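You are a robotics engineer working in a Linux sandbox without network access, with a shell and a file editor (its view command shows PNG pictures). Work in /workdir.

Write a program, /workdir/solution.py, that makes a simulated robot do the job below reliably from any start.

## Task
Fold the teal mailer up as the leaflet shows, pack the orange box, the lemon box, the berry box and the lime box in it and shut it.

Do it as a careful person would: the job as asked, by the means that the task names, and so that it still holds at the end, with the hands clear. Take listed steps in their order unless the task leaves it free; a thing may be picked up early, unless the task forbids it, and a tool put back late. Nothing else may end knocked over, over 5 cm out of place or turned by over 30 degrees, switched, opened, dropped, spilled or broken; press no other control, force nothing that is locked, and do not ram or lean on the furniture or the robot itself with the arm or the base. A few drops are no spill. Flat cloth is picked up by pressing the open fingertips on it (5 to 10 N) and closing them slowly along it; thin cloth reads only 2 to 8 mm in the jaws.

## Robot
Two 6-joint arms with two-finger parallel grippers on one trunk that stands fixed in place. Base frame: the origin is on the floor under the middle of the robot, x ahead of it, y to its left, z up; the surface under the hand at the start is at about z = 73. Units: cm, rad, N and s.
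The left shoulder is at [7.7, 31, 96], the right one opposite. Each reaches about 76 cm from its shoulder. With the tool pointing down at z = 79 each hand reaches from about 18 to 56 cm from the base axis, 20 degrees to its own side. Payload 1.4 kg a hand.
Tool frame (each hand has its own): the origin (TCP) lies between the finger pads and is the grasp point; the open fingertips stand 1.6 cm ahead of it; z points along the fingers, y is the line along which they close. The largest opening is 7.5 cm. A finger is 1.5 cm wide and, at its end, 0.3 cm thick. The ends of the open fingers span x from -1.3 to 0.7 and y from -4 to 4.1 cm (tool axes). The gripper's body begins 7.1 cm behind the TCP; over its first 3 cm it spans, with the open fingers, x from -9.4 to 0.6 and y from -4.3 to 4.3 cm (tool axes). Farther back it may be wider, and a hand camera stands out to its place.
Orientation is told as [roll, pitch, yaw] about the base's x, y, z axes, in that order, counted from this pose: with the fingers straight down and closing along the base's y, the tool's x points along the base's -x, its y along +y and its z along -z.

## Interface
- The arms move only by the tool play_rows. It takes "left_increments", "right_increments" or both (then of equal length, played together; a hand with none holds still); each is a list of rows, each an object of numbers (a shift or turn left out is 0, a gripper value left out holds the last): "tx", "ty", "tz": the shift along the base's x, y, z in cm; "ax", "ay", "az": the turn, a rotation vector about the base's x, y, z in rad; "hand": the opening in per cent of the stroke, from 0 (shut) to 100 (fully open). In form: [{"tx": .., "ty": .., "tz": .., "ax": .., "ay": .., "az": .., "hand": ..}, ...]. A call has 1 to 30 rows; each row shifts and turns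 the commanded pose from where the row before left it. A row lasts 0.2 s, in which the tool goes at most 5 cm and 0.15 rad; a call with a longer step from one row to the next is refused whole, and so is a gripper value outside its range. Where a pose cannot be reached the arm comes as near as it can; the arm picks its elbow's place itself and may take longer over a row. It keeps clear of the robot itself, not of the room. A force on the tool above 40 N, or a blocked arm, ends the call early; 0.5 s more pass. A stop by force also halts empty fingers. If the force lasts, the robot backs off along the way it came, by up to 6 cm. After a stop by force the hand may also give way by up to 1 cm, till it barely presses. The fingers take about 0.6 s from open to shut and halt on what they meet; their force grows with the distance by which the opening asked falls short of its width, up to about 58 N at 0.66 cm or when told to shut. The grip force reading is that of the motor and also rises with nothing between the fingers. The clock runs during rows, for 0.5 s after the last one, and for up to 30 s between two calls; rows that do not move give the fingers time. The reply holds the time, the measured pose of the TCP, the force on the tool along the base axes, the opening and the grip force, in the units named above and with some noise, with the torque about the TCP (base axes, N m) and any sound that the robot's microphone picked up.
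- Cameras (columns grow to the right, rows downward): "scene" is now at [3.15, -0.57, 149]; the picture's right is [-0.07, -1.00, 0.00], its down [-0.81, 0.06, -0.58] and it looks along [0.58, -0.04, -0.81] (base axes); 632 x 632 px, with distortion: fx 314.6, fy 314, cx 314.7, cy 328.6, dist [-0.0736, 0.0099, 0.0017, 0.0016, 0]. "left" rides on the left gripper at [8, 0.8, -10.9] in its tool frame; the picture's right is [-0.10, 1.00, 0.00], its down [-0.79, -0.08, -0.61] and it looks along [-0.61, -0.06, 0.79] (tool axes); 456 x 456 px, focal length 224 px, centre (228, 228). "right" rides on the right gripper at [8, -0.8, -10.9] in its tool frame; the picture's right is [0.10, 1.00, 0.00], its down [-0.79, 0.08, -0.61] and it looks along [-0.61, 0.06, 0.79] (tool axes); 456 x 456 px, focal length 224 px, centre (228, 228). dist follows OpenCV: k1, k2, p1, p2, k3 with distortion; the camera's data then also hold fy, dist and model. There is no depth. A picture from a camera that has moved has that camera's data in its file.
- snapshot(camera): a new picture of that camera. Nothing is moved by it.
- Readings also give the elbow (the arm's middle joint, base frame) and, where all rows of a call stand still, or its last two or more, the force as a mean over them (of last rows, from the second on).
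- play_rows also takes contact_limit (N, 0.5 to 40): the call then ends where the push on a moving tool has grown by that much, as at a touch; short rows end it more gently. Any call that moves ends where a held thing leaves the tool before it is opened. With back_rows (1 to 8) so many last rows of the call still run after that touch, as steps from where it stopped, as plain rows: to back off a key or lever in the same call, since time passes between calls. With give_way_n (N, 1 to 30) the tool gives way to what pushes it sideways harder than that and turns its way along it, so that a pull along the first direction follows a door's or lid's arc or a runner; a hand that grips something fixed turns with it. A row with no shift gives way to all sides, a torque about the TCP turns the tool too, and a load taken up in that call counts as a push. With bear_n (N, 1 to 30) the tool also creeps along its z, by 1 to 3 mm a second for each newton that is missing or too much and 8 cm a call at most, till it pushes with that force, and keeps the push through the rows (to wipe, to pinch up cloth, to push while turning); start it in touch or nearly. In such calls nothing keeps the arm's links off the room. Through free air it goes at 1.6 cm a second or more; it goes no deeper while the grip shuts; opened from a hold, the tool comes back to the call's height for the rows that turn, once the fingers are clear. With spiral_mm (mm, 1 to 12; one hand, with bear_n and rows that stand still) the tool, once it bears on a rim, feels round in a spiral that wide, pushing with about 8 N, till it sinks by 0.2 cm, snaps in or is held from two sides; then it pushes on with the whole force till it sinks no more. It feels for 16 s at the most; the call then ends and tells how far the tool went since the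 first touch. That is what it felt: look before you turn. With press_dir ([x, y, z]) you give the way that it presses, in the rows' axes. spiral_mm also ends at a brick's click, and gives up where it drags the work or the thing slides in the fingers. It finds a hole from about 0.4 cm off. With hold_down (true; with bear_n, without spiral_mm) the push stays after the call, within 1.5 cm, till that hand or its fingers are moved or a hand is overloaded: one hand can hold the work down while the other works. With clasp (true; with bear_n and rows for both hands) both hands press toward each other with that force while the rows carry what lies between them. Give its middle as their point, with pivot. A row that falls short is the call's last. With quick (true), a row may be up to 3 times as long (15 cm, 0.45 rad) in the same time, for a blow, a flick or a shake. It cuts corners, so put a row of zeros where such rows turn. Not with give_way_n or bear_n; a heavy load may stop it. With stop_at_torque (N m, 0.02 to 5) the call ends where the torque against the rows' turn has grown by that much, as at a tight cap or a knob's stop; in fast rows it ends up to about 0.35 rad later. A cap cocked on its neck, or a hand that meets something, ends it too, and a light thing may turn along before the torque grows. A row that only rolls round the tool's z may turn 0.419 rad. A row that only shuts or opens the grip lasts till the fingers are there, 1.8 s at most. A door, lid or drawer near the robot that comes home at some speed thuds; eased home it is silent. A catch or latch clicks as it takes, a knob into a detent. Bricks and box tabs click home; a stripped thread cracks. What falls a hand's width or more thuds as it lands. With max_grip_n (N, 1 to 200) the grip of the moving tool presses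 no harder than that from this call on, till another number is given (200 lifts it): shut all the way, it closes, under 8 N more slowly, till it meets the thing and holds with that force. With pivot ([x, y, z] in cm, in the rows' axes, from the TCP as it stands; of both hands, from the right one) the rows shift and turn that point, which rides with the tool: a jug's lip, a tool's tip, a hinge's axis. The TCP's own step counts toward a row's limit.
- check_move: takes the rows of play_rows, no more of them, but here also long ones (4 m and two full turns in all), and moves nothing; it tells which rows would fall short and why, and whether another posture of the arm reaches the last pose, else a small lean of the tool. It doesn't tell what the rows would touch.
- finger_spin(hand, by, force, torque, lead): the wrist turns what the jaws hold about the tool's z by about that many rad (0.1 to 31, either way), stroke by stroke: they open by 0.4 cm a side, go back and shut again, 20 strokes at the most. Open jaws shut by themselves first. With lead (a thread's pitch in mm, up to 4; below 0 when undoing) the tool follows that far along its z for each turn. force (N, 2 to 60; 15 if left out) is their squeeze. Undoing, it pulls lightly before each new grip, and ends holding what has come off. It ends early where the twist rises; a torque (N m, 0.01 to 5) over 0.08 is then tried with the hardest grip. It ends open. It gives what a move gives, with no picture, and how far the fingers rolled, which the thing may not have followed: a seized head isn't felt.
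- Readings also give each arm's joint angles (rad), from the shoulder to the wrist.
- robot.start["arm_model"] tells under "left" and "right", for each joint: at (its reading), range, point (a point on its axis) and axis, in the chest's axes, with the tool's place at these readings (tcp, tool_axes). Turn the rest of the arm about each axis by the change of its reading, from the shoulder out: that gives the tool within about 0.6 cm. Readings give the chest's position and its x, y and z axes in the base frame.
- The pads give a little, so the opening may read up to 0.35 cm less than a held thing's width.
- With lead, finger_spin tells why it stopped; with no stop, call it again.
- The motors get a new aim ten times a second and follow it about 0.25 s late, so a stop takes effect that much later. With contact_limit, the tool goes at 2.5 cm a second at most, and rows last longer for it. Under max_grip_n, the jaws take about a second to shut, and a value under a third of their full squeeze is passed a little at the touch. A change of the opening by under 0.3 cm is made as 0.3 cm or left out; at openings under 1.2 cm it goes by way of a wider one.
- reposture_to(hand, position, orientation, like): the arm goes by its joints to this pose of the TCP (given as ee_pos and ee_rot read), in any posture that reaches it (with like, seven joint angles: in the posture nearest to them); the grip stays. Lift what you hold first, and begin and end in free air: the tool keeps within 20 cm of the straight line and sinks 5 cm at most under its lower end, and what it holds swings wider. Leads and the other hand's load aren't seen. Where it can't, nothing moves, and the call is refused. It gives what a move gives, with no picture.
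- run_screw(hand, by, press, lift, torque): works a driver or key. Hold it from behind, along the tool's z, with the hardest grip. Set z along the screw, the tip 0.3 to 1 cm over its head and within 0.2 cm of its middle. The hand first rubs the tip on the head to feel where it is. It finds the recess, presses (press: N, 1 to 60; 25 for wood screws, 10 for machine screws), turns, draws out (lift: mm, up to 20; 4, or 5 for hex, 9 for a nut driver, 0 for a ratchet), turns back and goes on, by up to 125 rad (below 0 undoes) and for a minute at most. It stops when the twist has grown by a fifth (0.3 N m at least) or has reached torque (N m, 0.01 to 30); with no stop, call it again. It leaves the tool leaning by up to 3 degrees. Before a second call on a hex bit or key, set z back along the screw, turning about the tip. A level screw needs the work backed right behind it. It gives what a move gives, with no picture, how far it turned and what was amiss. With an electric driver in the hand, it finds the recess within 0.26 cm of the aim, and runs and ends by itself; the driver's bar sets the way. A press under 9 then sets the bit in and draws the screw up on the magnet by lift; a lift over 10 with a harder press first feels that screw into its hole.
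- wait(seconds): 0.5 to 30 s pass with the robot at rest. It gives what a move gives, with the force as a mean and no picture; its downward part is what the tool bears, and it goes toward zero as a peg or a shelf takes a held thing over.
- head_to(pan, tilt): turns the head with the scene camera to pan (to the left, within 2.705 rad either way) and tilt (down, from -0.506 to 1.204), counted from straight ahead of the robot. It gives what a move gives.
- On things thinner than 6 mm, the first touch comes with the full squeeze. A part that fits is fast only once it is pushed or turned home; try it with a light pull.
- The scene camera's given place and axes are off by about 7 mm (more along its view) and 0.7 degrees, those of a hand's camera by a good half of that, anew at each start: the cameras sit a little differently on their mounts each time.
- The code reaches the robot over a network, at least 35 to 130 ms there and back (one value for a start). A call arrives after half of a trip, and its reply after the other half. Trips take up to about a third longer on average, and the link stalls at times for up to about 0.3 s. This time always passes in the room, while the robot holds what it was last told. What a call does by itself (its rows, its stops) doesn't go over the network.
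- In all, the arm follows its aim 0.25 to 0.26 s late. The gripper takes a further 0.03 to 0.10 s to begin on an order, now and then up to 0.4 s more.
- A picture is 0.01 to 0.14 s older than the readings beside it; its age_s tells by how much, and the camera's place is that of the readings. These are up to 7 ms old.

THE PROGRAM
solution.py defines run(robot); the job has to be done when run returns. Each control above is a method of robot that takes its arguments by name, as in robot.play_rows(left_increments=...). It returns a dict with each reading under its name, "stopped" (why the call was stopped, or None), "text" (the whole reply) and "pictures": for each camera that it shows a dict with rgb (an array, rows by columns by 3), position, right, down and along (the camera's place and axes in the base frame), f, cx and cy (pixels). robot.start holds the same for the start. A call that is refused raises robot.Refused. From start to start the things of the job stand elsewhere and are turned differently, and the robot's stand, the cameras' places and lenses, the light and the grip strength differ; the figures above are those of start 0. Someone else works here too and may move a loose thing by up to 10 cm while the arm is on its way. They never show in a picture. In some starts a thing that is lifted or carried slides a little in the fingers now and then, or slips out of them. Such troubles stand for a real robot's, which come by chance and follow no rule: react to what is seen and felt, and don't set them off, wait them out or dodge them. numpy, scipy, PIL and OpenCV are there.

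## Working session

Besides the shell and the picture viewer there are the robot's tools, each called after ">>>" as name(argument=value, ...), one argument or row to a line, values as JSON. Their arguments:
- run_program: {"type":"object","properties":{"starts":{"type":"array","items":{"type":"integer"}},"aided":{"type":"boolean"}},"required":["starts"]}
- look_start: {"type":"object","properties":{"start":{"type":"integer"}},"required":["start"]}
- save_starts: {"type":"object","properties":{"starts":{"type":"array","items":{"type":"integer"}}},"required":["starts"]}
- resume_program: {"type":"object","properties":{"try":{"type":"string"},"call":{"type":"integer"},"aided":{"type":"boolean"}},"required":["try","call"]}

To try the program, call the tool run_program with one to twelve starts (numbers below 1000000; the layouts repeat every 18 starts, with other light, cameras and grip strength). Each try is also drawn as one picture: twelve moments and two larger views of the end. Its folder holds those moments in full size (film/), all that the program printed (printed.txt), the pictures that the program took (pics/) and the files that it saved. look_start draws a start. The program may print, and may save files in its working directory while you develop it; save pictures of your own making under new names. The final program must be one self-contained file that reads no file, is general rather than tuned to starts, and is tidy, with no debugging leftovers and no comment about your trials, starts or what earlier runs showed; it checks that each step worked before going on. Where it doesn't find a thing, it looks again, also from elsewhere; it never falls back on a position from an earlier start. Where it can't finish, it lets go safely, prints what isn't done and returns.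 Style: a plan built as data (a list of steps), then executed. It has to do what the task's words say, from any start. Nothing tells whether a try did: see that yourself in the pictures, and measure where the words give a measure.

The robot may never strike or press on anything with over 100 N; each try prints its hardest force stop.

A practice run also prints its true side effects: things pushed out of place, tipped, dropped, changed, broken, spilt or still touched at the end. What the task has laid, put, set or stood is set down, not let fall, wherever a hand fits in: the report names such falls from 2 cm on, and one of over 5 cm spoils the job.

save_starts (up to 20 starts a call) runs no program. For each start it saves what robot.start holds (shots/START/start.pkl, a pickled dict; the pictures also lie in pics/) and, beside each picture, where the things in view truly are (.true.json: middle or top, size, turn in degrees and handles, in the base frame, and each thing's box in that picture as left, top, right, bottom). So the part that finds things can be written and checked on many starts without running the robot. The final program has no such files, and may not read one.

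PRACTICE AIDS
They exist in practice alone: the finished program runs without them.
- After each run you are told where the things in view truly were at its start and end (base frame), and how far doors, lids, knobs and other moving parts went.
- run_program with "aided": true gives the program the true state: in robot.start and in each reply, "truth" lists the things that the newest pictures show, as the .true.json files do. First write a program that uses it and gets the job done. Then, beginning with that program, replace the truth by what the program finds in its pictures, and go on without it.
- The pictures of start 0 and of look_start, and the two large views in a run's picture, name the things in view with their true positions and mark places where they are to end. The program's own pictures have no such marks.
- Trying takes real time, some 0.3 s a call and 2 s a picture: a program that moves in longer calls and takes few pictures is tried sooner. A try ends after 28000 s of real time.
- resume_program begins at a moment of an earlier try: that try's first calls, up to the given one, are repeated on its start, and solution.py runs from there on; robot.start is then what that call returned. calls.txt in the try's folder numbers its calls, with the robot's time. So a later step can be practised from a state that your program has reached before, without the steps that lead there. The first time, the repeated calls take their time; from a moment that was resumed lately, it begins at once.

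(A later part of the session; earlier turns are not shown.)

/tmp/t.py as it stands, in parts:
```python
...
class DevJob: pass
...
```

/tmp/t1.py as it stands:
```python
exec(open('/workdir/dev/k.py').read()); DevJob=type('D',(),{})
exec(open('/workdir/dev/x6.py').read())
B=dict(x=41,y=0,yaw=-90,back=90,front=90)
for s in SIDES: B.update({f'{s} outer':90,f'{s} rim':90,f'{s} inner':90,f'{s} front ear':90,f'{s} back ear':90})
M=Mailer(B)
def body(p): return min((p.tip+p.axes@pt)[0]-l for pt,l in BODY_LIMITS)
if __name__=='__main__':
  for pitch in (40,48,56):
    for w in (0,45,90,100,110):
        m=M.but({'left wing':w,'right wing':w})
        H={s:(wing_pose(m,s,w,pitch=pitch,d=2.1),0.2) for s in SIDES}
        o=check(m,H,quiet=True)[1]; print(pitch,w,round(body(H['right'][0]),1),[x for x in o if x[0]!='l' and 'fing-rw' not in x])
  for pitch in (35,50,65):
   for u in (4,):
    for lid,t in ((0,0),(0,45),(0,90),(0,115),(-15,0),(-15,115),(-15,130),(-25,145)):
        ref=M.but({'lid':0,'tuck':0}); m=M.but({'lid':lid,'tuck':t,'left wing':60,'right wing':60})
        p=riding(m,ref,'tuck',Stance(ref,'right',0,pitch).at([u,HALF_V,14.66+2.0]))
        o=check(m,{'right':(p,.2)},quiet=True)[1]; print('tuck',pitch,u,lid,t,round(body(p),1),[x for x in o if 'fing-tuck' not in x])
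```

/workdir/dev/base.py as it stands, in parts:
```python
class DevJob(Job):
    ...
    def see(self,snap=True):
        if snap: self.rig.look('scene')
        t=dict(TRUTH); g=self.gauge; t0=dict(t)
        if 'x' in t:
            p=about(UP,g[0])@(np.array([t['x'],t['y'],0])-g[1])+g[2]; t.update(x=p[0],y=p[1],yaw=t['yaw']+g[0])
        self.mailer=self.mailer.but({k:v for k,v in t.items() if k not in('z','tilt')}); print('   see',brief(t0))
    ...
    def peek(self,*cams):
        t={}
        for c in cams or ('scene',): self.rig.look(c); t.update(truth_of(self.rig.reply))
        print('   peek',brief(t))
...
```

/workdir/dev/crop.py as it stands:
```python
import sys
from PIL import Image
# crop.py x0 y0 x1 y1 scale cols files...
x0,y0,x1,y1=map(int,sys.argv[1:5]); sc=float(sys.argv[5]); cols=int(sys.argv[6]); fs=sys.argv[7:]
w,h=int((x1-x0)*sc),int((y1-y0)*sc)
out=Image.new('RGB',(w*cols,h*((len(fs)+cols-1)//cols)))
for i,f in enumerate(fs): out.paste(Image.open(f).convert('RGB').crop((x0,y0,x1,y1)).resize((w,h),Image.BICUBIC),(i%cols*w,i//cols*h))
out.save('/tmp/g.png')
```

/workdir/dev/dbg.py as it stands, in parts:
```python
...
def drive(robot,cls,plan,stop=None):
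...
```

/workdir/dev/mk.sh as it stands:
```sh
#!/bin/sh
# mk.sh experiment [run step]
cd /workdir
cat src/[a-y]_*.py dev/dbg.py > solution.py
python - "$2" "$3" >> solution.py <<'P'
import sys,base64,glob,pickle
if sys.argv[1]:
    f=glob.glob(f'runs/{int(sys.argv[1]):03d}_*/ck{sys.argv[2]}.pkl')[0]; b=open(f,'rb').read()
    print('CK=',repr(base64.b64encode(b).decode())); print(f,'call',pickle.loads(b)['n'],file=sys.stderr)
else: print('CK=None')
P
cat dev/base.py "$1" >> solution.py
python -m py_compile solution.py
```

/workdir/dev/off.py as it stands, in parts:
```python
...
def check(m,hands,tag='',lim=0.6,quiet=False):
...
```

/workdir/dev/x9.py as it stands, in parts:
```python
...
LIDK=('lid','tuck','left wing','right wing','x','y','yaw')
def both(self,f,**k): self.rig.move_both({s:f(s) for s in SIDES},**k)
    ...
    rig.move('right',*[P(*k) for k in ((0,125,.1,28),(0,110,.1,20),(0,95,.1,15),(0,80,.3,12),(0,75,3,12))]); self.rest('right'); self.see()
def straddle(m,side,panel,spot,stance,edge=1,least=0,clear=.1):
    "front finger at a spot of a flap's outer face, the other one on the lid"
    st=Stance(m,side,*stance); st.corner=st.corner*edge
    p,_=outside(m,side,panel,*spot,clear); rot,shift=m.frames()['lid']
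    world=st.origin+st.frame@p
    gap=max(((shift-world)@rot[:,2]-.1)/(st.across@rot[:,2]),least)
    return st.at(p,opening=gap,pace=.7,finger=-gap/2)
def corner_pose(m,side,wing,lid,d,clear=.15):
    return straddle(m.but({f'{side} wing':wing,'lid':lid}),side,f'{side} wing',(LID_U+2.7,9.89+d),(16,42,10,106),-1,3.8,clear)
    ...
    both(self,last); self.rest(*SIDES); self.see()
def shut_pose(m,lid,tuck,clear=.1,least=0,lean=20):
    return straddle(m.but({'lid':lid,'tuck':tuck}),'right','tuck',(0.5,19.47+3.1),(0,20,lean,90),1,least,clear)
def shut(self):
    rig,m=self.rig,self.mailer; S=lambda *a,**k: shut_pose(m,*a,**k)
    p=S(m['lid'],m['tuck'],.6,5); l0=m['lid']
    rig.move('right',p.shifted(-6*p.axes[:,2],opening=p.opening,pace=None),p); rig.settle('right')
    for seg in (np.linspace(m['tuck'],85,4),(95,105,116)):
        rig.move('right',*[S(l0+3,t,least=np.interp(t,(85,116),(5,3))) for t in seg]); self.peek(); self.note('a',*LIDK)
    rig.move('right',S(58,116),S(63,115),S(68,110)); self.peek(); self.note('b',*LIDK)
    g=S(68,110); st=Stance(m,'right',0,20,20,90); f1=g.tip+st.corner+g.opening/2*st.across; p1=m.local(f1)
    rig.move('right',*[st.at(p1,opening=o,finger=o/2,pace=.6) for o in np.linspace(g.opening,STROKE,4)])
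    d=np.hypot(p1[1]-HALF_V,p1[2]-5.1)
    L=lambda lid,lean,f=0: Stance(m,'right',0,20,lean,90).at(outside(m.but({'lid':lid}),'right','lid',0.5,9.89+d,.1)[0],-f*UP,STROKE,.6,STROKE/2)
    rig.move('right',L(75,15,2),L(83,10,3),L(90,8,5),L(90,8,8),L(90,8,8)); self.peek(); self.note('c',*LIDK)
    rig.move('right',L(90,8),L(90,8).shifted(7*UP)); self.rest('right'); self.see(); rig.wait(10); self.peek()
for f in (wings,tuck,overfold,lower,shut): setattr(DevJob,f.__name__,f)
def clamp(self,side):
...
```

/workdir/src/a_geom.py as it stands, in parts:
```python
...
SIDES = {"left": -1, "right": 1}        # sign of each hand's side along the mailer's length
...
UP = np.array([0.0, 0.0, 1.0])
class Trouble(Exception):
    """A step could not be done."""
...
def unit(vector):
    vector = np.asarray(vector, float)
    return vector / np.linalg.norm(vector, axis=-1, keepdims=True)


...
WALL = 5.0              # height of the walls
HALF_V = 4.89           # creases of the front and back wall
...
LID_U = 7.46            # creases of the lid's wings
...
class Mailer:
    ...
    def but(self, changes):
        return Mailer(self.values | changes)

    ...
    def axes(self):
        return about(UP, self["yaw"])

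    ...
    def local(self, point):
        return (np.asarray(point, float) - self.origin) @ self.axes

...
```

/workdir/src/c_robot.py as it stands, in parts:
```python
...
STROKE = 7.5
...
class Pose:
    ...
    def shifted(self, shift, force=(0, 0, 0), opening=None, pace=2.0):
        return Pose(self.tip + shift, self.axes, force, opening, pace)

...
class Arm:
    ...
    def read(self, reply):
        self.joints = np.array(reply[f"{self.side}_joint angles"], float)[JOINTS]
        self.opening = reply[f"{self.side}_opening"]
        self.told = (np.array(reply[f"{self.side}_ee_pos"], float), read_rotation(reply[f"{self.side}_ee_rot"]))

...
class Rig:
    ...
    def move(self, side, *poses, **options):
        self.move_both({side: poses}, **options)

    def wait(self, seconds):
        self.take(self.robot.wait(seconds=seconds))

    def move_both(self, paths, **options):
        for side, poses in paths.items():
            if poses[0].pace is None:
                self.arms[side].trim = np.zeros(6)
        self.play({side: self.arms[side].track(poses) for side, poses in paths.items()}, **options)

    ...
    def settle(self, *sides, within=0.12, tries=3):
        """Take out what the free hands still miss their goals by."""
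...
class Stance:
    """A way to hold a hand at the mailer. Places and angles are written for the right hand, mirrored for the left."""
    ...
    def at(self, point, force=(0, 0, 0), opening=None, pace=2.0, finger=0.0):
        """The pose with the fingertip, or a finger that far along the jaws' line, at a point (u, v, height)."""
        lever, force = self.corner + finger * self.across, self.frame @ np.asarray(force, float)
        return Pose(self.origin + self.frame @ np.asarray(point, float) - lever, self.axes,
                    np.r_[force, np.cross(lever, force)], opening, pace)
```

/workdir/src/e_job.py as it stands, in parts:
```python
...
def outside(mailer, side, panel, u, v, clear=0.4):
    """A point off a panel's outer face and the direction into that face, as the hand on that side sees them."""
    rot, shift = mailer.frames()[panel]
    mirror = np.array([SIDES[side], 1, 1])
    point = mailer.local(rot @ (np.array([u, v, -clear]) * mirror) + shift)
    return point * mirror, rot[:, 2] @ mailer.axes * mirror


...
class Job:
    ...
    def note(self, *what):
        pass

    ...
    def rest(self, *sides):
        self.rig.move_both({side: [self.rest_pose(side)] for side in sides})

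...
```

```bash
cd /workdir; python - <<'E'
s=open('dev/x9.py').read()
a=s.index("def corner_pose"); b=s.index("def shut_pose")
s=s[:a]+'''def corner_pose(m,side,wing,lid,d,clear=.15,least=0):
    return straddle(m.but({f'{side} wing':wing,'lid':lid}),side,f'{side} wing',(LID_U+2.7,9.89+d),(20,42,max(lid,0)+10,90),-1,least,clear)
def lower(self):
    rig,m=self.rig,self.mailer; C=lambda s,*a: corner_pose(m,s,*a); l0=m['lid']
    def first(s):
        p=C(s,m[f'{s} wing'],l0,7.2,.9,3.8); return [p.shifted(m.axes@[5*SIDES[s],0,1],opening=p.opening,pace=None),p.shifted(0,opening=p.opening)]
    both(self,first,max_grip_n=30); rig.settle(*SIDES); self.note('at',*LIDK)
    both(self,lambda s:[C(s,w,l0,7.2,.1,3.3) for w in np.linspace(m[f'{s} wing'],101,6)]); self.peek(); self.note('in',*LIDK)
    for seg in ((l0+5,22,30),(36,42,47),(52,57)):
        both(self,lambda s:[C(s,101,l,7.3-l/60) for l in seg]); self.peek(); self.note('lid',*LIDK)
    rig.wait(4)
    def last(s):
        p=C(s,88,54,6.6,.5,3.5); return [p,p.shifted(m.axes@[5*SIDES[s],0,3])]
    both(self,last); self.rest(*SIDES); self.see()
def foldtuck(self):
    rig,m=self.rig,self.mailer; S=lambda *a,**k: shut_pose(m,*a,**k)
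    p=S(m['lid'],m['tuck'],.6,5); l0=m['lid']
    rig.move('right',p.shifted(-6*p.axes[:,2],opening=p.opening,pace=None),p); rig.settle('right')
    for seg in (np.linspace(m['tuck'],85,4),(95,105,116),(125,135,145)):
        rig.move('right',*[S(l0+min(3+(t-m['tuck'])/4,14),t,least=np.interp(t,(85,116,135),(5,3,0))) for t in seg]); self.peek(); self.note('a',*LIDK)
    rig.wait(6); rig.move('right',S(16,135),S(24,125)); rig.wait(3); self.peek()
    p=S(12,75,.5,5); rig.move('right',S(20,110),S(16,95,least=4),p,p.shifted(6*UP)); self.rest('right'); self.see()
DevJob.foldtuck=foldtuck
'''+s[b:]
s=s.replace("S(l0+3,t,least=np.interp(t,(85,116),(5,3))) for t in seg]); self.peek(); self.note('a',*LIDK)\n    rig.move('right',S(58","S(l0+3,t,least=np.interp(t,(85,116),(5,3))) for t in seg]); self.peek(); self.note('a',*LIDK)\n    if TRUTH['lid']<30: raise Trouble('lid')\n    rig.move('right',S(58")
open('dev/x9.py','w').write(s)
E
cat > /tmp/t3.py <<'E'
__name__='x'; exec(open('/tmp/t1.py').read()); exec(open('/workdir/dev/x9.py').read())
m0=M.but({'tuck':80,'x':42,'yaw':-85})
for w,l,d,c,o in ((60,5,7.2,.9,5),(60,5,7.2,.15,0),(101,5,7.2,.15,0),(101,30,6.8,.15,0),(101,57,6.4,.15,0)):
    m=m0.but({'left wing':w,'right wing':w,'lid':l}); H={}
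    for s in SIDES: p=corner_pose(m,s,w,l,d,c,3.8*(w<90)); H[s]=(p.shifted(m.axes@[o*SIDES[s],0,o/5]),p.opening)
    print(w,l,round(p.opening,1),m.local(p.tip).round(1),[x for x in check(m,H,quiet=True)[1]])
for l,t in ((8,116),(8,145),(24,125)):
    m=m0.but({'left wing':60,'right wing':60,'lid':l,'tuck':t}); p=shut_pose(m,l,t); print(l,t,round(p.opening,1),m.local(p.tip).round(1),check(m,{'right':(p,p.opening)},quiet=True)[1])
E
python /tmp/t3.py; cat dev/x9.py > /tmp/e.py; cat >> /tmp/e.py <<'E'
PLAN=[()]*68+[('foldtuck',),('lower',),('shut',)]
def run(robot): drive(robot,DevJob,PLAN)
E
sh dev/mk.sh /tmp/e.py 69 68
```

```text
60 5 3.8 [ 9.3  4.3 12.2] []
60 5 3.8 [ 8.7  4.  12.2] []
101 5 3.0 [ 7.   3.2 12.1] ['l.fing-lid 0.1', 'l.fing-tuck 0.0', 'l.fing-lw 0.4', 'r.fing-lid 0.1', 'r.fing-tuck 0.0', 'r.fing-rw 0.4']
101 30 3.0 [ 7.   0.6 10.3] ['l.fing-lid 0.0', 'l.fing-tuck 0.0', 'l.fing-lw 0.3', 'r.fing-lid 0.0', 'r.fing-tuck 0.0', 'r.fing-rw 0.3']
101 57 3.0 [ 7.  -1.   7.6] ['l.fing-lid 0.0', 'l.fing-tuck 0.1', 'l.fing-lw 0.2', 'l.wrist-plate 1.9', 'r.fing-lid 0.0', 'r.fing-tuck 0.1', 'r.fing-rw 0.2']
8 116 3.0 [-0.   2.3 13.6] []
8 145 2.0 [-0.   2.9 12.4] ['r.fing-lid 0.0', 'r.fing-tuck 0.0']
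24 125 2.7 [-0.   0.5 11.9] ['r.fing-lid 0.2', 'r.fing-tuck 0.2']runs/069_start5/ck68.pkl call 494
```

```bash
cd /workdir; sed -i "s/(20,42,max(lid,0)+10,90)/(20,42,np.clip(lid+10,10,52),90)/" dev/x9.py; cat dev/x9.py > /tmp/e.py; cat >> /tmp/e.py <<'E'
PLAN=[()]*68+[('foldtuck',),('lower',),('shut',)]
def run(robot): drive(robot,DevJob,PLAN)
E
sh dev/mk.sh /tmp/e.py 69 68
```

```text
runs/069_start5/ck68.pkl call 494
```

>>> resume_program(
  try="069_start5",
  call=494,
  aided=true,
)

```text
start 5: the program ran to its end; ended at 984 s after 50 calls; force stops 0; side effects: none; picture: runs/071_start5/film.png
truly, at the start (base frame, cm): teal mailer middle [37.2, 0.6, 73.1], turned -57.0 degrees; orange box middle [46.4, 32.7, 73.9], turned 145.0 degrees; teal mailer inside top [37.6, 0.8, 73.2], turned -57.0 degrees; lemon box middle [54.5, -17.8, 73.9], turned -93.0 degrees; berry box middle [61.9, 18.7, 73.9], turned -51.0 degrees; lime box middle [52.3, -29.8, 73.9], turned 125.0 degrees; teal mailer left outer wall middle [31.4, 9.7, 73.1], turned to -0.0 degrees (shut 90.0, open 0.0); teal mailer left wall top middle [29.9, 12.0, 73.1], turned to -0.0 degrees (shut 90.0, open 0.0); teal mailer left inner wall middle [28.5, 14.3, 73.1], turned to -0.0 degrees (shut 90.0, open 0.0); teal mailer left back ear middle [37.9, 13.1, 73.1], turned to 0.0 degrees (shut 90.0, open 0.0); teal mailer left front ear middle [25.7, 5.3, 73.1], turned to -0.0 degrees (shut 90.0, open 0.0); teal mailer back wall middle [43.5, 4.6, 73.1], turned to -0.0 degrees (shut 90.0, open 0.0); teal mailer front wall middle [31.0, -3.3, 73.1], turned to 0.0 degrees (shut 90.0, open 0.0); teal mailer left lid wing middle [44.7, 16.4, 73.1], turned to 0.0 degrees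 (shut 90.0, open 0.0); flask cup middle [47.5, -60.0, 89.6], turned -90.0 degrees; teal mailer lid middle [49.6, 8.5, 73.1], turned to -0.0 degrees (shut 90.0, open 0.0)
truly, at the end (base frame, cm): teal mailer middle [39.2, -1.2, 73.1], turned -92.0 degrees; orange box middle [39.8, 4.3, 74.1], turned 179.0 degrees; teal mailer inside top [39.6, -1.3, 73.2], turned -92.0 degrees; lemon box middle [39.6, -6.8, 74.1], turned 176.0 degrees; berry box middle [39.2, 1.0, 74.1], turned -1.0 degrees; lime box middle [39.5, -3.1, 74.1], turned 178.0 degrees; teal mailer right lid wing middle [39.7, -9.0, 81.4], turned to 81.8 degrees (shut 90.0, open 0.0); teal mailer right wall top middle [39.0, -9.3, 78.1], turned to 90.5 degrees (shut 90.0, open 0.0); teal mailer right outer wall middle [39.0, -9.5, 75.6], turned to 89.4 degrees (shut 90.0, open 0.0); teal mailer right inner wall middle [39.0, -9.0, 75.7], turned to 88.6 degrees (shut 90.0, open 0.0); teal mailer left lid wing middle [40.1, 6.4, 81.4], turned to 81.8 degrees (shut 90.0, open 0.0); teal mailer tuck flap middle [36.9, -1.2, 86.0], turned to 67.0 degrees (shut 90.0, open 0.0); teal mailer left wall top middle [39.4, 6.8, 78.1], turned to 90.4 degrees (shut 90.0, open 0.0); teal mailer left outer wall middle [39.4, 7.1, 75.6], turned to 89.4 degrees (shut 90.0, open 0.0); teal mailer left inner wall middle [39.4, 6.5, 75.7], turned to 88.7 degrees (shut 90.0, open 0.0); teal mailer front wall middle [34.3, -1.1, 75.6], turned to 90.1 degrees (shut 90.0, open 0.0)
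truly, parts that move: teal mailer left outer wall turns from 90 (shut) to 0 (open) degrees: -0 at the start, -0 to 89.5 on the way, 89.4 at the end; teal mailer left wall top turns from 90 (shut) to 0 (open) degrees: -0 at the start, -0 to 90.4 on the way, 90.4 at the end; teal mailer left inner wall turns from 90 (shut) to 0 (open) degrees: -0 at the start, -0 to 89.6 on the way, 88.7 at the end; teal mailer left back ear turns from 90 (shut) to 0 (open) degrees: 0 at the start, 0 to 0 on the way, 0 at the end; teal mailer left front ear turns from 90 (shut) to 0 (open) degrees: -0 at the start, -0 to -0 on the way, -0 at the end; teal mailer back wall turns from 90 (shut) to 0 (open) degrees: -0 at the start, -0 to 91.5 on the way, 91.1 at the end; teal mailer front wall turns from 90 (shut) to 0 (open) degrees: 0 at the start, 0 to 90.1 on the way, 90.1 at the end; teal mailer left lid wing turns from 90 (shut) to 0 (open) degrees: 0 at the start, 0 to 95.2 on the way, 81.8 at the end
=90.6 back=90.5 lr=89.5 front=90.1 ri=88.6 ro=89.5
   see x=41.6 y=-0.8 yaw=-86 tuck=69.6 rw=62.8 lw=60.5 back=90.7 rr=90.5 lr=89.5 ri=88.6 ro=89.5 li=89.6 front=90.1 lo=89.5
[69 c510] lower
   at  L(-9.3 4.9 12.1|-0.0 -0.1 -0.1 o3.8 g0 F-0 1 -1) R(9.3 5.0 12.4|0.0 0.1 0.2 o3.8 g0 F-0 4 -0) -1.2 69.6 60.5 62.8 41.6 -0.8 -86
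   peek x=41.6 y=-0.8 yaw=-86 lw=94.9 rw=92.2 tuck=69.6 lr=89.5 rr=90.5 li=89.6 ri=88.6 lo=89.5 ro=89.5
   in  L(-7.1 4.3 12.6|-0.2 0.3 0.3 o3.4 g0 F-2 -2 -0) R(7.1 4.3 12.7|0.3 0.3 0.5 o3.3 g1 F1 -1 -0) -0.7 69.6 94.9 92.2 41.6 -0.8 -86
   peek x=41.3 y=-0.8 yaw=-86 lw=95.2 rw=91.4 lr=89.5 rr=90.5 tuck=69.5 lid=23.7 li=89.6 lo=89.5 ri=88.6 ro=89.5
   lid  L(-7.1 0.8 10.9|-0.1 0.4 0.6 o3.0 g0 F0 2 1) R(7.3 1.0 11.1|0.3 0.5 0.8 o3.0 g1 F-1 4 -1) 23.7 69.5 95.2 91.4 41.3 -0.8 -86
   peek x=42.3 y=-0.9 yaw=-86 lw=94.7 rw=91.3 lr=89.5 rr=90.5 lo=89.5 ri=88.6 ro=89.5 tuck=69.5 lid=45.1 front=90.1
   lid  L(-7.0 -0.4 9.0|0.0 0.2 0.5 o3.0 g1 F-1 -0 3) R(7.4 -0.3 9.1|0.4 0.2 0.6 o3.0 g0 F1 -2 4) 45.1 69.5 94.7 91.3 42.3 -0.9 -86
   peek lw=94.1 rw=90.8 lr=89.5 rr=90.5 lo=89.5 ro=89.5 tuck=69.3 lid=56.3 front=90.1 back=91.5
   lid  L(-7.1 -0.5 7.4|-0.1 0.2 0.2 o3.1 g1 F-1 -0 2) R(7.3 -0.6 7.6|0.4 0.1 0.4 o3.0 g0 F2 0 2) 56.3 69.3 94.1 90.8 nan nan nan
   see x=42 y=-0.7 yaw=-85 tuck=69.1 lid=30.3 rw=82.1 lw=82.1 back=91.5 rr=90.5 lr=89.5 ri=88.6 ro=89.4 li=89.6 front=90.1 lo=89.4
[70 c526] shut
   peek x=42 y=-0.7 yaw=-85 tuck=84.2 lid=30.5 rw=82.1 lw=82.1 rr=90.5 front=90.1 lr=89.5 back=91.4 ri=88.6 ro=89.4
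   a  R(-0.1 -0.9 12.8|-0.1 0.3 0.3 o5.0 g0 F-0 0 1) 30.5 84.2 82.1 82.1 42 -0.7 -85
   peek x=42.5 y=-0.7 yaw=-84 tuck=102 lid=31.2 rw=82.2 lw=82.2 front=90.1 rr=90.5 lr=89.6 back=90.8 ri=88.6 ro=89.4
   a  R(-0.2 -0.6 11.8|-0.2 0.4 0.8 o3.2 g0 F1 0 3) 31.2 102 82.2 82.2 42.5 -0.7 -84
   peek x=42.5 y=-0.7 yaw=-85 tuck=108.6 lid=31.6 rw=82.3 lw=82.3 front=90.1 back=90.7 rr=90.5 lr=90.4 ri=88.6 li=88.8
   b  R(-0.9 0.1 8.7|-0.9 2.3 2.4 o4.7 g1 F0 0 5) 31.6 108.6 82.3 82.3 42.5 -0.7 -85
   peek x=41 y=-0.7 yaw=-85 lid=31.3 front=90.1 back=91 rw=82.2 lw=82.2 rr=90.5 lr=90.4 ri=88.6 li=88.7 ro=89.4 lo=89.4
   c  R(-0.9 -1.5 6.0|-0.8 2.7 1.3 o7.5 g1 F0 3 7) 31.3 nan 82.2 82.2 41 -0.7 -85
   see x=39.2 y=-1.2 yaw=-92 tuck=67 lid=29.8 rw=81.8 lw=81.8 back=91.1 rr=90.5 lr=90.4 ri=88.6 ro=89.4 li=88.7 front=90.1 lo=89.4
   peek x=39.2 y=-1.2 yaw=-92 rw=81.8 rr=90.5 ro=89.4 ri=88.6 lw=81.8 tuck=67 lr=90.4 lo=89.4 li=88.7 front=90.1
[71 call 544] end
```

```bash
cd /workdir; head -12 runs/071*/printed.txt | cut -c1-170; python dev/crop.py 230 280 400 450 2.2 4 $(ls runs/071*/pics/*scene.png | tail -11 | head -8)
```

```text
[68 c494] foldtuck
   peek x=41.6 y=-0.8 yaw=-86 tuck=78.5 rw=62.8 lw=60.5 rr=90.6 back=90.2 lr=89.5 ri=88.6 ro=89.4 front=90.1
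   a  R(-0.0 3.8 16.6|-0.0 0.5 0.9 o5.0 g0 F-1 3 2) 0.9 78.5 60.5 62.8 41.6 -0.8 -86
   peek x=41.6 y=-0.8 yaw=-86 tuck=105 rw=62.8 lw=60.5 rr=90.6 back=90.2 lr=89.5 ri=88.6 front=90.1 ro=89.4
   a  R(-0.0 2.9 14.5|-0.0 0.5 0.9 o3.2 g0 F-1 1 3) 1 105 60.5 62.8 41.6 -0.8 -86
   peek x=41.6 y=-0.8 yaw=-86 tuck=118.2 lid=-5.2 rw=62.8 lw=60.5 back=90.1 rr=90.6 lr=89.5 ri=88.6 ro=89.5 front=90.1
   a  R(0.1 4.1 14.1|0.1 1.0 1.7 o2.0 g0 F3 -3 4) -5.2 118.2 60.5 62.8 41.6 -0.8 -86
   peek x=41.6 y=-0.8 yaw=-86 tuck=111.1 lid=3.2 rw=62.8 lw=60.5 rr=90.6 back=90.5 lr=89.5 front=90.1 ri=88.6 ro=89.5
   see x=41.6 y=-0.8 yaw=-86 tuck=69.6 rw=62.8 lw=60.5 back=90.7 rr=90.5 lr=89.5 ri=88.6 ro=89.5 li=89.6 front=90.1 lo=89.5
[69 c510] lower
   at  L(-9.3 4.9 12.1|-0.0 -0.1 -0.1 o3.8 g0 F-0 1 -1) R(9.3 5.0 12.4|0.0 0.1 0.2 o3.8 g0 F-0 4 -0) -1.2 69.6 60.5 62.8 41.6 -0.8 -86
   peek x=41.6 y=-0.8 yaw=-86 lw=94.9 rw=92.2 tuck=69.6 lr=89.5 rr=90.5 li=89.6 ri=88.6 lo=89.5 ro=89.5
```

View /tmp/g.png

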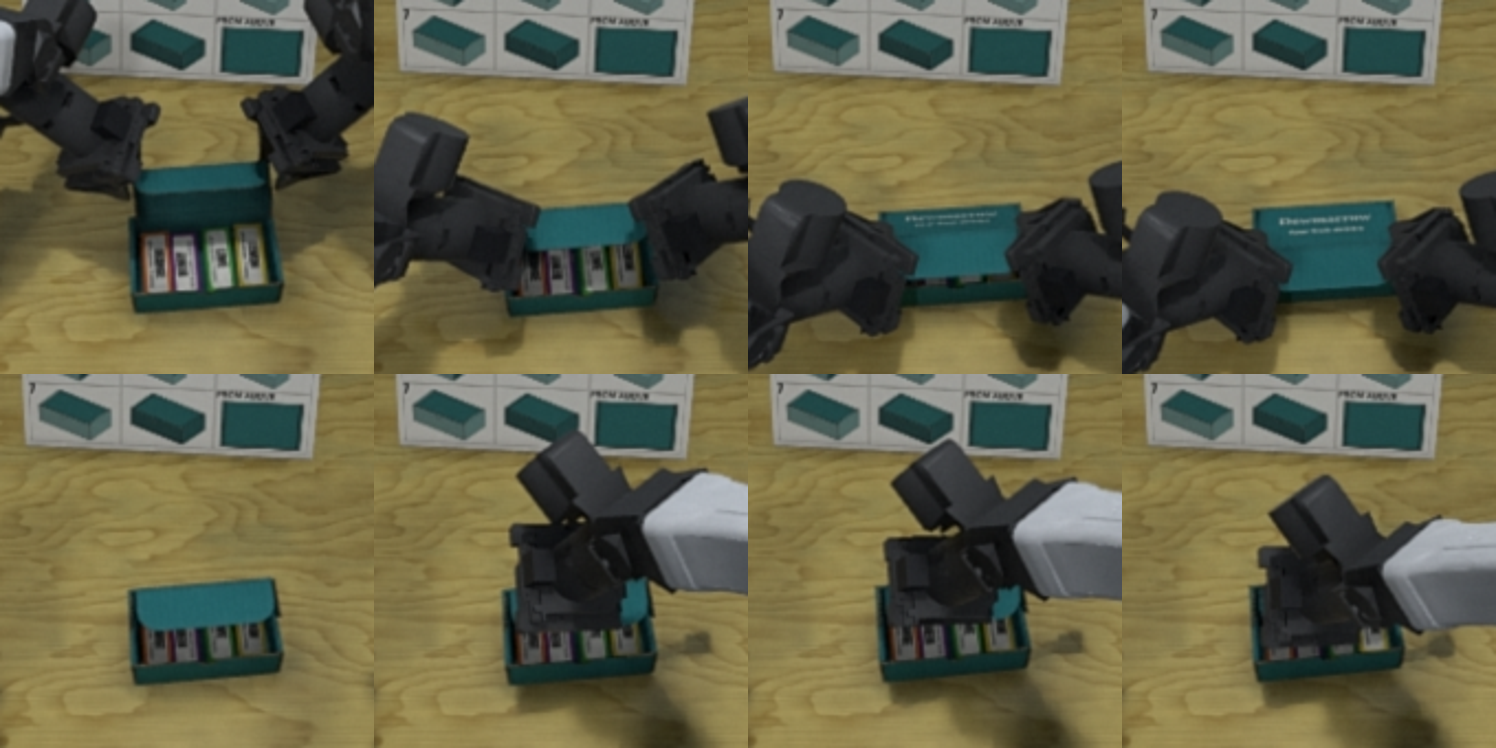

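```bash
cd /workdir; python - <<'E'
s=open('dev/x9.py').read()
s=s.replace("edge=1,least=0,clear=.1):","edge=1,least=0,clear=.1,force=0):").replace("return st.at(p,opening=gap,pace=.7,finger=-gap/2)","return st.at(p,force*unit([0,HALF_V,WALL-2]-p*[0,1,1]),gap,.7,-gap/2)")
a=s.index("    rig.wait(4)\n    def last(s)"); b=s.index("def foldtuck")
s=s[:a]+'''def leave(self,s,lid):
    m=self.mailer; p=corner_pose(m,s,88,lid,6.6,.5,3.5); self.rig.move(s,p,p.shifted(m.axes@[5*SIDES[s],0,3]),p.shifted(m.axes@[5*SIDES[s],0,9]))
'''+s[b:]
s=s.replace("((l0+5,22,30),(36,42,47),(52,57))","((l0+5,22,30),(36,42,47,53))")
a=s.index("def shut_pose"); b=s.index("for f in (wings")
s=s[:a]+'''def shut_pose(m,lid,tuck,clear=.1,least=0,lean=20,u=3,pitch=32):
    return straddle(m.but({'lid':lid,'tuck':tuck}),'right','tuck',(u,19.47+3.2),(0,pitch,lean,90),1,least,clear,np.clip((tuck-m['tuck'])/16,0,3))
def shut(self):
    rig=self.rig; leave(self,'right',50); self.see(); m=self.mailer; S=lambda *a,**k: shut_pose(m,*a,**k)
    p=S(m['lid'],m['tuck'],.6,5.5); l0=m['lid']
    rig.move('right',p.shifted(6*UP,opening=p.opening),p); rig.settle('right')
    for seg in (np.linspace(m['tuck'],95,4),(105,115,122)):
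        rig.move('right',*[S(l0+2,t,least=np.interp(t,(85,110),(5,0))) for t in seg]); self.peek(); self.note('a',*LIDK)
    leave(self,'left',50); self.peek()
    rig.move('right',S(56,122),S(61,121)); self.peek(); self.note('b',*LIDK)
    rig.move('right',S(65,117),S(69,112)); self.peek(); self.note('b',*LIDK)
    g=S(69,112); st=Stance(m,'right',0,32,20,90); f1=g.tip+st.corner+g.opening/2*st.across; p1=m.local(f1)
    rig.move('right',*[st.at(p1,-UP,opening=o,finger=o/2,pace=.6) for o in np.linspace(g.opening,STROKE,4)]); self.peek()
    d=np.hypot(p1[1]-HALF_V,p1[2]-5.1)
    L=lambda lid,lean,f=0: Stance(m,'right',0,32,lean,90).at(outside(m.but({'lid':lid}),'right','lid',3,9.89+d,.1)[0],-f*UP,STROKE,.6,STROKE/2)
    rig.move('right',L(75,15,2),L(83,10,3),L(90,8,5),L(90,8,8),L(90,8,8)); self.peek(); self.note('c',*LIDK)
    rig.move('right',L(90,8),L(90,8).shifted(7*UP)); self.rest(*SIDES); self.see(); rig.wait(10); self.peek()
'''+s[b:]
open('dev/x9.py','w').write(s)
E
cat > /tmp/t3.py <<'E'
__name__='x'; exec(open('/tmp/t1.py').read()); exec(open('/workdir/dev/x9.py').read())
gap=lambda Cs: round(cKDTree(np.vstack(list(Cs['left'].values()))).query(np.vstack(list(Cs['right'].values())))[0].min(),1)
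m0=M.but({'tuck':70,'x':42,'yaw':-85,'left wing':92,'right wing':88})
L=corner_pose(m0,'left',101,53,6.4)
for l,t,le in ((50,70,5.5),(52,95,3),(52,122,0)):
    m=m0.but({'lid':l,'tuck':t}); p=shut_pose(m0,l,t,least=le); Cs,o=check(m,{'right':(p,p.opening),'left':(L,L.opening)},quiet=True); print(l,t,round(p.opening,1),m.local(p.tip).round(1),[x for x in o if x[0]!='l'],gap(Cs))
E
python /tmp/t3.py; cat dev/x9.py > /tmp/e.py; cat >> /tmp/e.py <<'E'
PLAN=[()]*69+[('lower',),('shut',)]
def run(robot): drive(robot,DevJob,PLAN)
E
sh dev/mk.sh /tmp/e.py 71 69
```

```text
50 70 5.5 [ 2.5 -2.8 10.9] ['HANDS 3.1'] 3.1
52 95 3.9 [ 2.5 -2.8  9.3] ['HANDS 2.3'] 2.3
52 122 3.4 [ 2.5 -1.6  8.7] ['HANDS 1.8'] 1.8runs/071_start5/ck69.pkl call 510
```

```bash
cd /workdir; python - <<'E'
s=open('dev/x9.py').read()
a=s.index("def shut_pose"); b=s.index("for f in (wings")
s=s[:a]+'''def shut_pose(m,lid,tuck,clear=.1,least=0,lean=20,u=3.5,pitch=36):
    return straddle(m.but({'lid':lid,'tuck':tuck}),'right','tuck',(u,19.47+3.2),(0,pitch,lean,90),1,least,clear,np.clip((tuck-m['tuck'])/16,0,3))
def lid_pose(m,lid,force=0,clear=.15,u=6.2):
    p,n=outside(m.but({'lid':lid}),'left','lid',u,9.89+7.5,clear)
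    return Stance(m,'left',0,45,0,90).at(p,force*n,0,.6)
def shut(self):
    rig=self.rig; leave(self,'left',50); self.see(); m=self.mailer; S=lambda *a,**k: shut_pose(m,*a,**k); L=lambda *a: lid_pose(m,*a)
    rig.move('left',L(50).shifted(4*UP,opening=0),L(45),L(54,1)); self.peek()
    leave(self,'right',50); self.see(); m=self.mailer
    p=S(m['lid'],m['tuck'],.6,5.5); l0=m['lid']
    rig.move('right',p.shifted(6*UP,opening=p.opening),p); rig.settle('right')
    for seg in (np.linspace(m['tuck'],95,4),(105,115,122)):
        rig.move('right',*[S(l0+2,t,least=np.interp(t,(85,110),(5,0))) for t in seg]); self.peek(); self.note('a',*LIDK)
    for seg in (((56,122),(61,121)),((65,117),(70,112))):
        rig.move_both({'right':[S(*k) for k in seg],'left':[L(k[0],1.5) for k in seg]}); self.peek(); self.note('b',*LIDK)
    g=rig.arms['right'].goal
    rig.move('right',*[g.shifted(0,opening=g.opening+1.5)]*2,g.shifted(7*UP)); self.peek()
    rig.move('left',L(76,2),L(83,3),L(90,5),L(90,8),L(90,8)); self.peek(); self.note('c',*LIDK)
    rig.move('left',L(90),L(90).shifted(7*UP)); self.rest(*SIDES); self.see(); rig.wait(10); self.peek()
'''+s[b:]
open('dev/x9.py','w').write(s)
E
cat > /tmp/t3.py <<'E'
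__name__='x'; exec(open('/tmp/t1.py').read()); exec(open('/workdir/dev/x9.py').read())
gap=lambda Cs: round(cKDTree(np.vstack(list(Cs['left'].values()))).query(np.vstack(list(Cs['right'].values())))[0].min(),1)
m0=M.but({'tuck':70,'x':42,'yaw':-85,'left wing':92,'right wing':88})
for l,t,le in ((50,70,5.5),(52,95,3),(52,122,0),(70,112,0)):
    m=m0.but({'lid':l,'tuck':t}); p=shut_pose(m0,l,t,least=le); L=lid_pose(m0,l); Cs,o=check(m,{'right':(p,p.opening),'left':(L,0)},quiet=True); print(l,t,round(p.opening,1),m.local(p.tip).round(1),o,gap(Cs))
p=corner_pose(m0,'right',101,53,6.4); print(gap(check(m,{'right':(p,p.opening),'left':(lid_pose(m0,53),0)},quiet=True)[0]))
E
python /tmp/t3.py; cat dev/x9.py > /tmp/e.py; cat >> /tmp/e.py <<'E'
PLAN=[()]*69+[('lower',),('shut',)]
def run(robot): drive(robot,DevJob,PLAN)
E
sh dev/mk.sh /tmp/e.py 71 69
```

```text
50 70 5.5 [ 3.1 -2.8 11. ] ['HANDS 3.7'] 3.7
52 95 3.9 [ 3.1 -2.8  9.3] ['HANDS 3.6'] 3.6
52 122 3.4 [ 3.1 -1.6  8.7] ['HANDS 3.8'] 3.8
70 112 4.8 [ 3.1 -1.9  6.3] ['r.fing-tuck 0.5', 'HANDS 3.8'] 3.8
9.5runs/071_start5/ck69.pkl call 510
```

```bash
cd /workdir; sed -i "s/u=3.5,pitch=36/u=3.8,pitch=39/; s/Stance(m,'left',0,45,0,90).at(p,force/Stance(m,'left',0,51,0,90).at(p,force/" dev/x9.py; python /tmp/t3.py; cat dev/x9.py > /tmp/e.py; cat >> /tmp/e.py <<'E'
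PLAN=[()]*69+[('lower',),('shut',)]
def run(robot): drive(robot,DevJob,PLAN)
E
sh dev/mk.sh /tmp/e.py 71 69
```

```text
50 70 5.5 [ 3.4 -2.8 11. ] [] 5.8
52 95 3.9 [ 3.4 -2.8  9.3] [] 5.8
52 122 3.4 [ 3.4 -1.6  8.7] [] 5.9
70 112 4.8 [ 3.4 -1.9  6.3] ['r.fing-tuck 0.5'] 5.9
10.6runs/071_start5/ck69.pkl call 510
```

>>> resume_program(
  try="071_start5",
  call=510,
  aided=true,
)

```text
start 5: the program crashed; ended at 962 s after 25 calls; force stops 0; side effects: sampler lid is still touched; sampler flap is still touched; picture: runs/072_start5/film.png
truly, at the start (base frame, cm): teal mailer middle [37.2, 0.6, 73.1], turned -57.0 degrees; orange box middle [46.4, 32.7, 73.9], turned 145.0 degrees; teal mailer inside top [37.6, 0.8, 73.2], turned -57.0 degrees; lemon box middle [54.5, -17.8, 73.9], turned -93.0 degrees; berry box middle [61.9, 18.7, 73.9], turned -51.0 degrees; lime box middle [52.3, -29.8, 73.9], turned 125.0 degrees; teal mailer left outer wall middle [31.4, 9.7, 73.1], turned to -0.0 degrees (shut 90.0, open 0.0); teal mailer left wall top middle [29.9, 12.0, 73.1], turned to -0.0 degrees (shut 90.0, open 0.0); teal mailer left inner wall middle [28.5, 14.3, 73.1], turned to -0.0 degrees (shut 90.0, open 0.0); teal mailer left back ear middle [37.9, 13.1, 73.1], turned to 0.0 degrees (shut 90.0, open 0.0); teal mailer left front ear middle [25.7, 5.3, 73.1], turned to -0.0 degrees (shut 90.0, open 0.0); teal mailer back wall middle [43.5, 4.6, 73.1], turned to -0.0 degrees (shut 90.0, open 0.0); teal mailer front wall middle [31.0, -3.3, 73.1], turned to 0.0 degrees (shut 90.0, open 0.0); teal mailer left lid wing middle [44.7, 16.4, 73.1], turned to 0.0 degrees (shut 90.0, open 0.0); flask cup middle [47.5, -60.0, 89.6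], turned -90.0 degrees; teal mailer lid middle [49.6, 8.5, 73.1], turned to -0.0 degrees (shut 90.0, open 0.0)
truly, at the end (base frame, cm): orange box middle [42.9, 5.5, 74.1], turned -160.0 degrees; teal mailer inside top [44.9, 0.4, 73.2], turned -70.0 degrees; berry box middle [43.7, 2.3, 74.1], turned 20.0 degrees; lime box middle [45.5, -1.4, 74.1], turned -160.0 degrees; teal mailer left wall top middle [41.8, 7.8, 78.1], turned to 89.5 degrees (shut 90.0, open 0.0); teal mailer left lid wing middle [41.5, 7.1, 77.7], turned to 88.2 degrees (shut 90.0, open 0.0); teal mailer tuck flap middle [39.2, -1.7, 78.9], turned to 70.8 degrees (shut 90.0, open 0.0); teal mailer right lid wing middle [46.7, -7.0, 77.7], turned to 88.2 degrees (shut 90.0, open 0.0); teal mailer right wall top middle [47.4, -7.3, 78.1], turned to 90.5 degrees (shut 90.0, open 0.0); teal mailer left outer wall middle [41.7, 8.0, 75.6], turned to 89.4 degrees (shut 90.0, open 0.0); teal mailer lid middle [44.7, 0.3, 79.4], turned to 72.7 degrees (shut 90.0, open 0.0); teal mailer front wall middle [40.0, -1.4, 75.6], turned to 90.1 degrees (shut 90.0, open 0.0); teal mailer right outer wall middle [47.4, -7.5, 75.6], turned to 89.5 degrees (shut 90.0, open 0.0); teal mailer back wall middle [49.1, 1.9, 75.6], turned to 91.5 degrees (shut 90.0, open 0.0); leaflet middle [81.6, 3.2, 86.3], turned -95.0 degrees
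truly, parts that move: teal mailer left outer wall turns from 90 (shut) to 0 (open) degrees: -0 at the start, -0 to 89.5 on the way, 89.4 at the end; teal mailer left wall top turns from 90 (shut) to 0 (open) degrees: -0 at the start, -0 to 89.5 on the way, 89.5 at the end; teal mailer left inner wall turns from 90 (shut) to 0 (open) degrees: -0 at the start, -0 to 89.6 on the way, 89.6 at the end; teal mailer left back ear turns from 90 (shut) to 0 (open) degrees: 0 at the start, 0 to 0 on the way, 0 at the end; teal mailer left front ear turns from 90 (shut) to 0 (open) degrees: -0 at the start, -0 to -0 on the way, -0 at the end; teal mailer back wall turns from 90 (shut) to 0 (open) degrees: -0 at the start, -0 to 91.5 on the way, 91.5 at the end; teal mailer front wall turns from 90 (shut) to 0 (open) degrees: 0 at the start, 0 to 90.1 on the way, 90.1 at the end; teal mailer left lid wing turns from 90 (shut) to 0 (open) degrees: 0 at the start, 0 to 96.8 on the way, 88.2 at the end
.4 lr=89.5 rr=90.5 tuck=69.5 lid=25.4 li=89.6 lo=89.5 ri=88.6 ro=89.5
   lid  L(-7.0 1.0 10.8|-0.0 0.5 0.5 o3.0 g1 F-0 1 1) R(7.3 1.0 11.0|0.3 0.5 0.7 o3.0 g0 F-0 3 -0) 25.4 69.5 96.8 91.4 41.5 -0.8 -87
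   peek x=42.8 y=-1 yaw=-88 rw=91 lw=95.5 rr=90.5 lr=89.5 ri=88.6 ro=89.5 lo=89.5 tuck=69.4 lid=52.7 front=90.1
   lid  L(-6.9 -0.3 8.0|0.1 0.4 0.3 o3.1 g0 F-0 1 3) R(7.4 -0.6 8.1|0.4 0.1 0.4 o3.0 g0 F-0 1 2) 52.7 69.4 95.5 91 42.8 -1 -88
[70 c519] shut
   see x=42.8 y=-1 yaw=-88 rw=90 lw=87.5 rr=90.5 lr=89.5 tuck=69.4 lid=52 ro=89.5 ri=88.6 lo=89.4 li=89.6 back=91.5 front=90.1
   peek rw=89.6 lw=87.6 rr=90.5 lr=89.5 ro=89.5 lid=55.2 lo=89.4 tuck=69.4 front=90.1 back=91.5
   see x=42.8 y=-1 yaw=-88 rw=87.6 lw=87.6 rr=90.5 lr=89.5 tuck=69.4 lid=55.3 ro=89.5 ri=88.6 lo=89.4 li=89.6 back=91.5 front=90.1
   peek lw=87.7 tuck=85.8 lr=89.5 rw=87.7 lid=55.8 rr=90.5 lo=89.4 front=90.1 ro=89.4 back=91.5
   a  L(-5.9 -1.5 9.5|-0.0 -0.2 -0.3 o0.0 g19 F-1 2 0) R(3.4 -2.2 8.9|0.0 0.9 0.6 o4.2 g1 F0 -3 2) 55.8 85.8 87.7 87.7 nan nan nan
   peek x=44.4 y=0.1 yaw=-71 lw=87.7 tuck=90.3 lr=89.5 rw=87.7 lid=56.7 rr=90.5 lo=89.4 front=90.1 ro=89.5 back=91.5
   a  L(-5.9 -1.6 9.5|-0.0 -0.3 -0.4 o0.0 g18 F0 3 1) R(3.4 -0.3 8.8|-0.0 1.6 1.0 o3.6 g0 F1 -3 1) 56.7 90.3 87.7 87.7 44.4 0.1 -71
   peek lw=87.9 tuck=84 lr=89.5 rw=87.9 lid=62.2 rr=90.5 lo=89.4 front=90.1 ro=89.5 back=91.5
   b  L(-6.0 -2.1 8.8|-0.1 -0.2 -0.3 o0.0 g18 F-0 2 2) R(3.5 -0.4 8.1|0.1 1.6 0.8 o3.9 g0 F0 -1 1) 62.2 84 87.9 87.9 nan nan nan
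   peek lr=89.5 lw=88.2 tuck=70.8 rw=88.2 rr=90.5 lo=89.4 lid=72.7 front=90.1 ro=89.5 back=91.5
   b  L(-6.0 -2.6 7.5|-0.2 -0.3 -0.6 o0.0 g19 F1 1 2) R(3.5 -0.3 7.1|0.2 1.7 1.0 o5.0 g0 F-1 -1 1) 72.7 70.8 88.2 88.2 nan nan nan
Traceback (most recent call last):
  File "solution.py", line 1065, in run
    def run(robot): drive(robot,DevJob,PLAN)
                    ~~~~~^^^^^^^^^^^^^^^^^^^
  File "solution.py", line 907, in drive
    try: getattr(job,step[0])(*step[1:])
         ~~~~~~~~~~~~~~~~~~~~^^^^^^^^^^^
  File "solution.py", line 1046, in shut
    rig.move('right',*[g.shifted(0,opening=g.opening+1.5)]*2,g.shifted(7*UP)); self.peek()
                                           ~~~~~~~~~^~~~
TypeError: unsupported operand type(s) for +: 'NoneType' and 'float'
```

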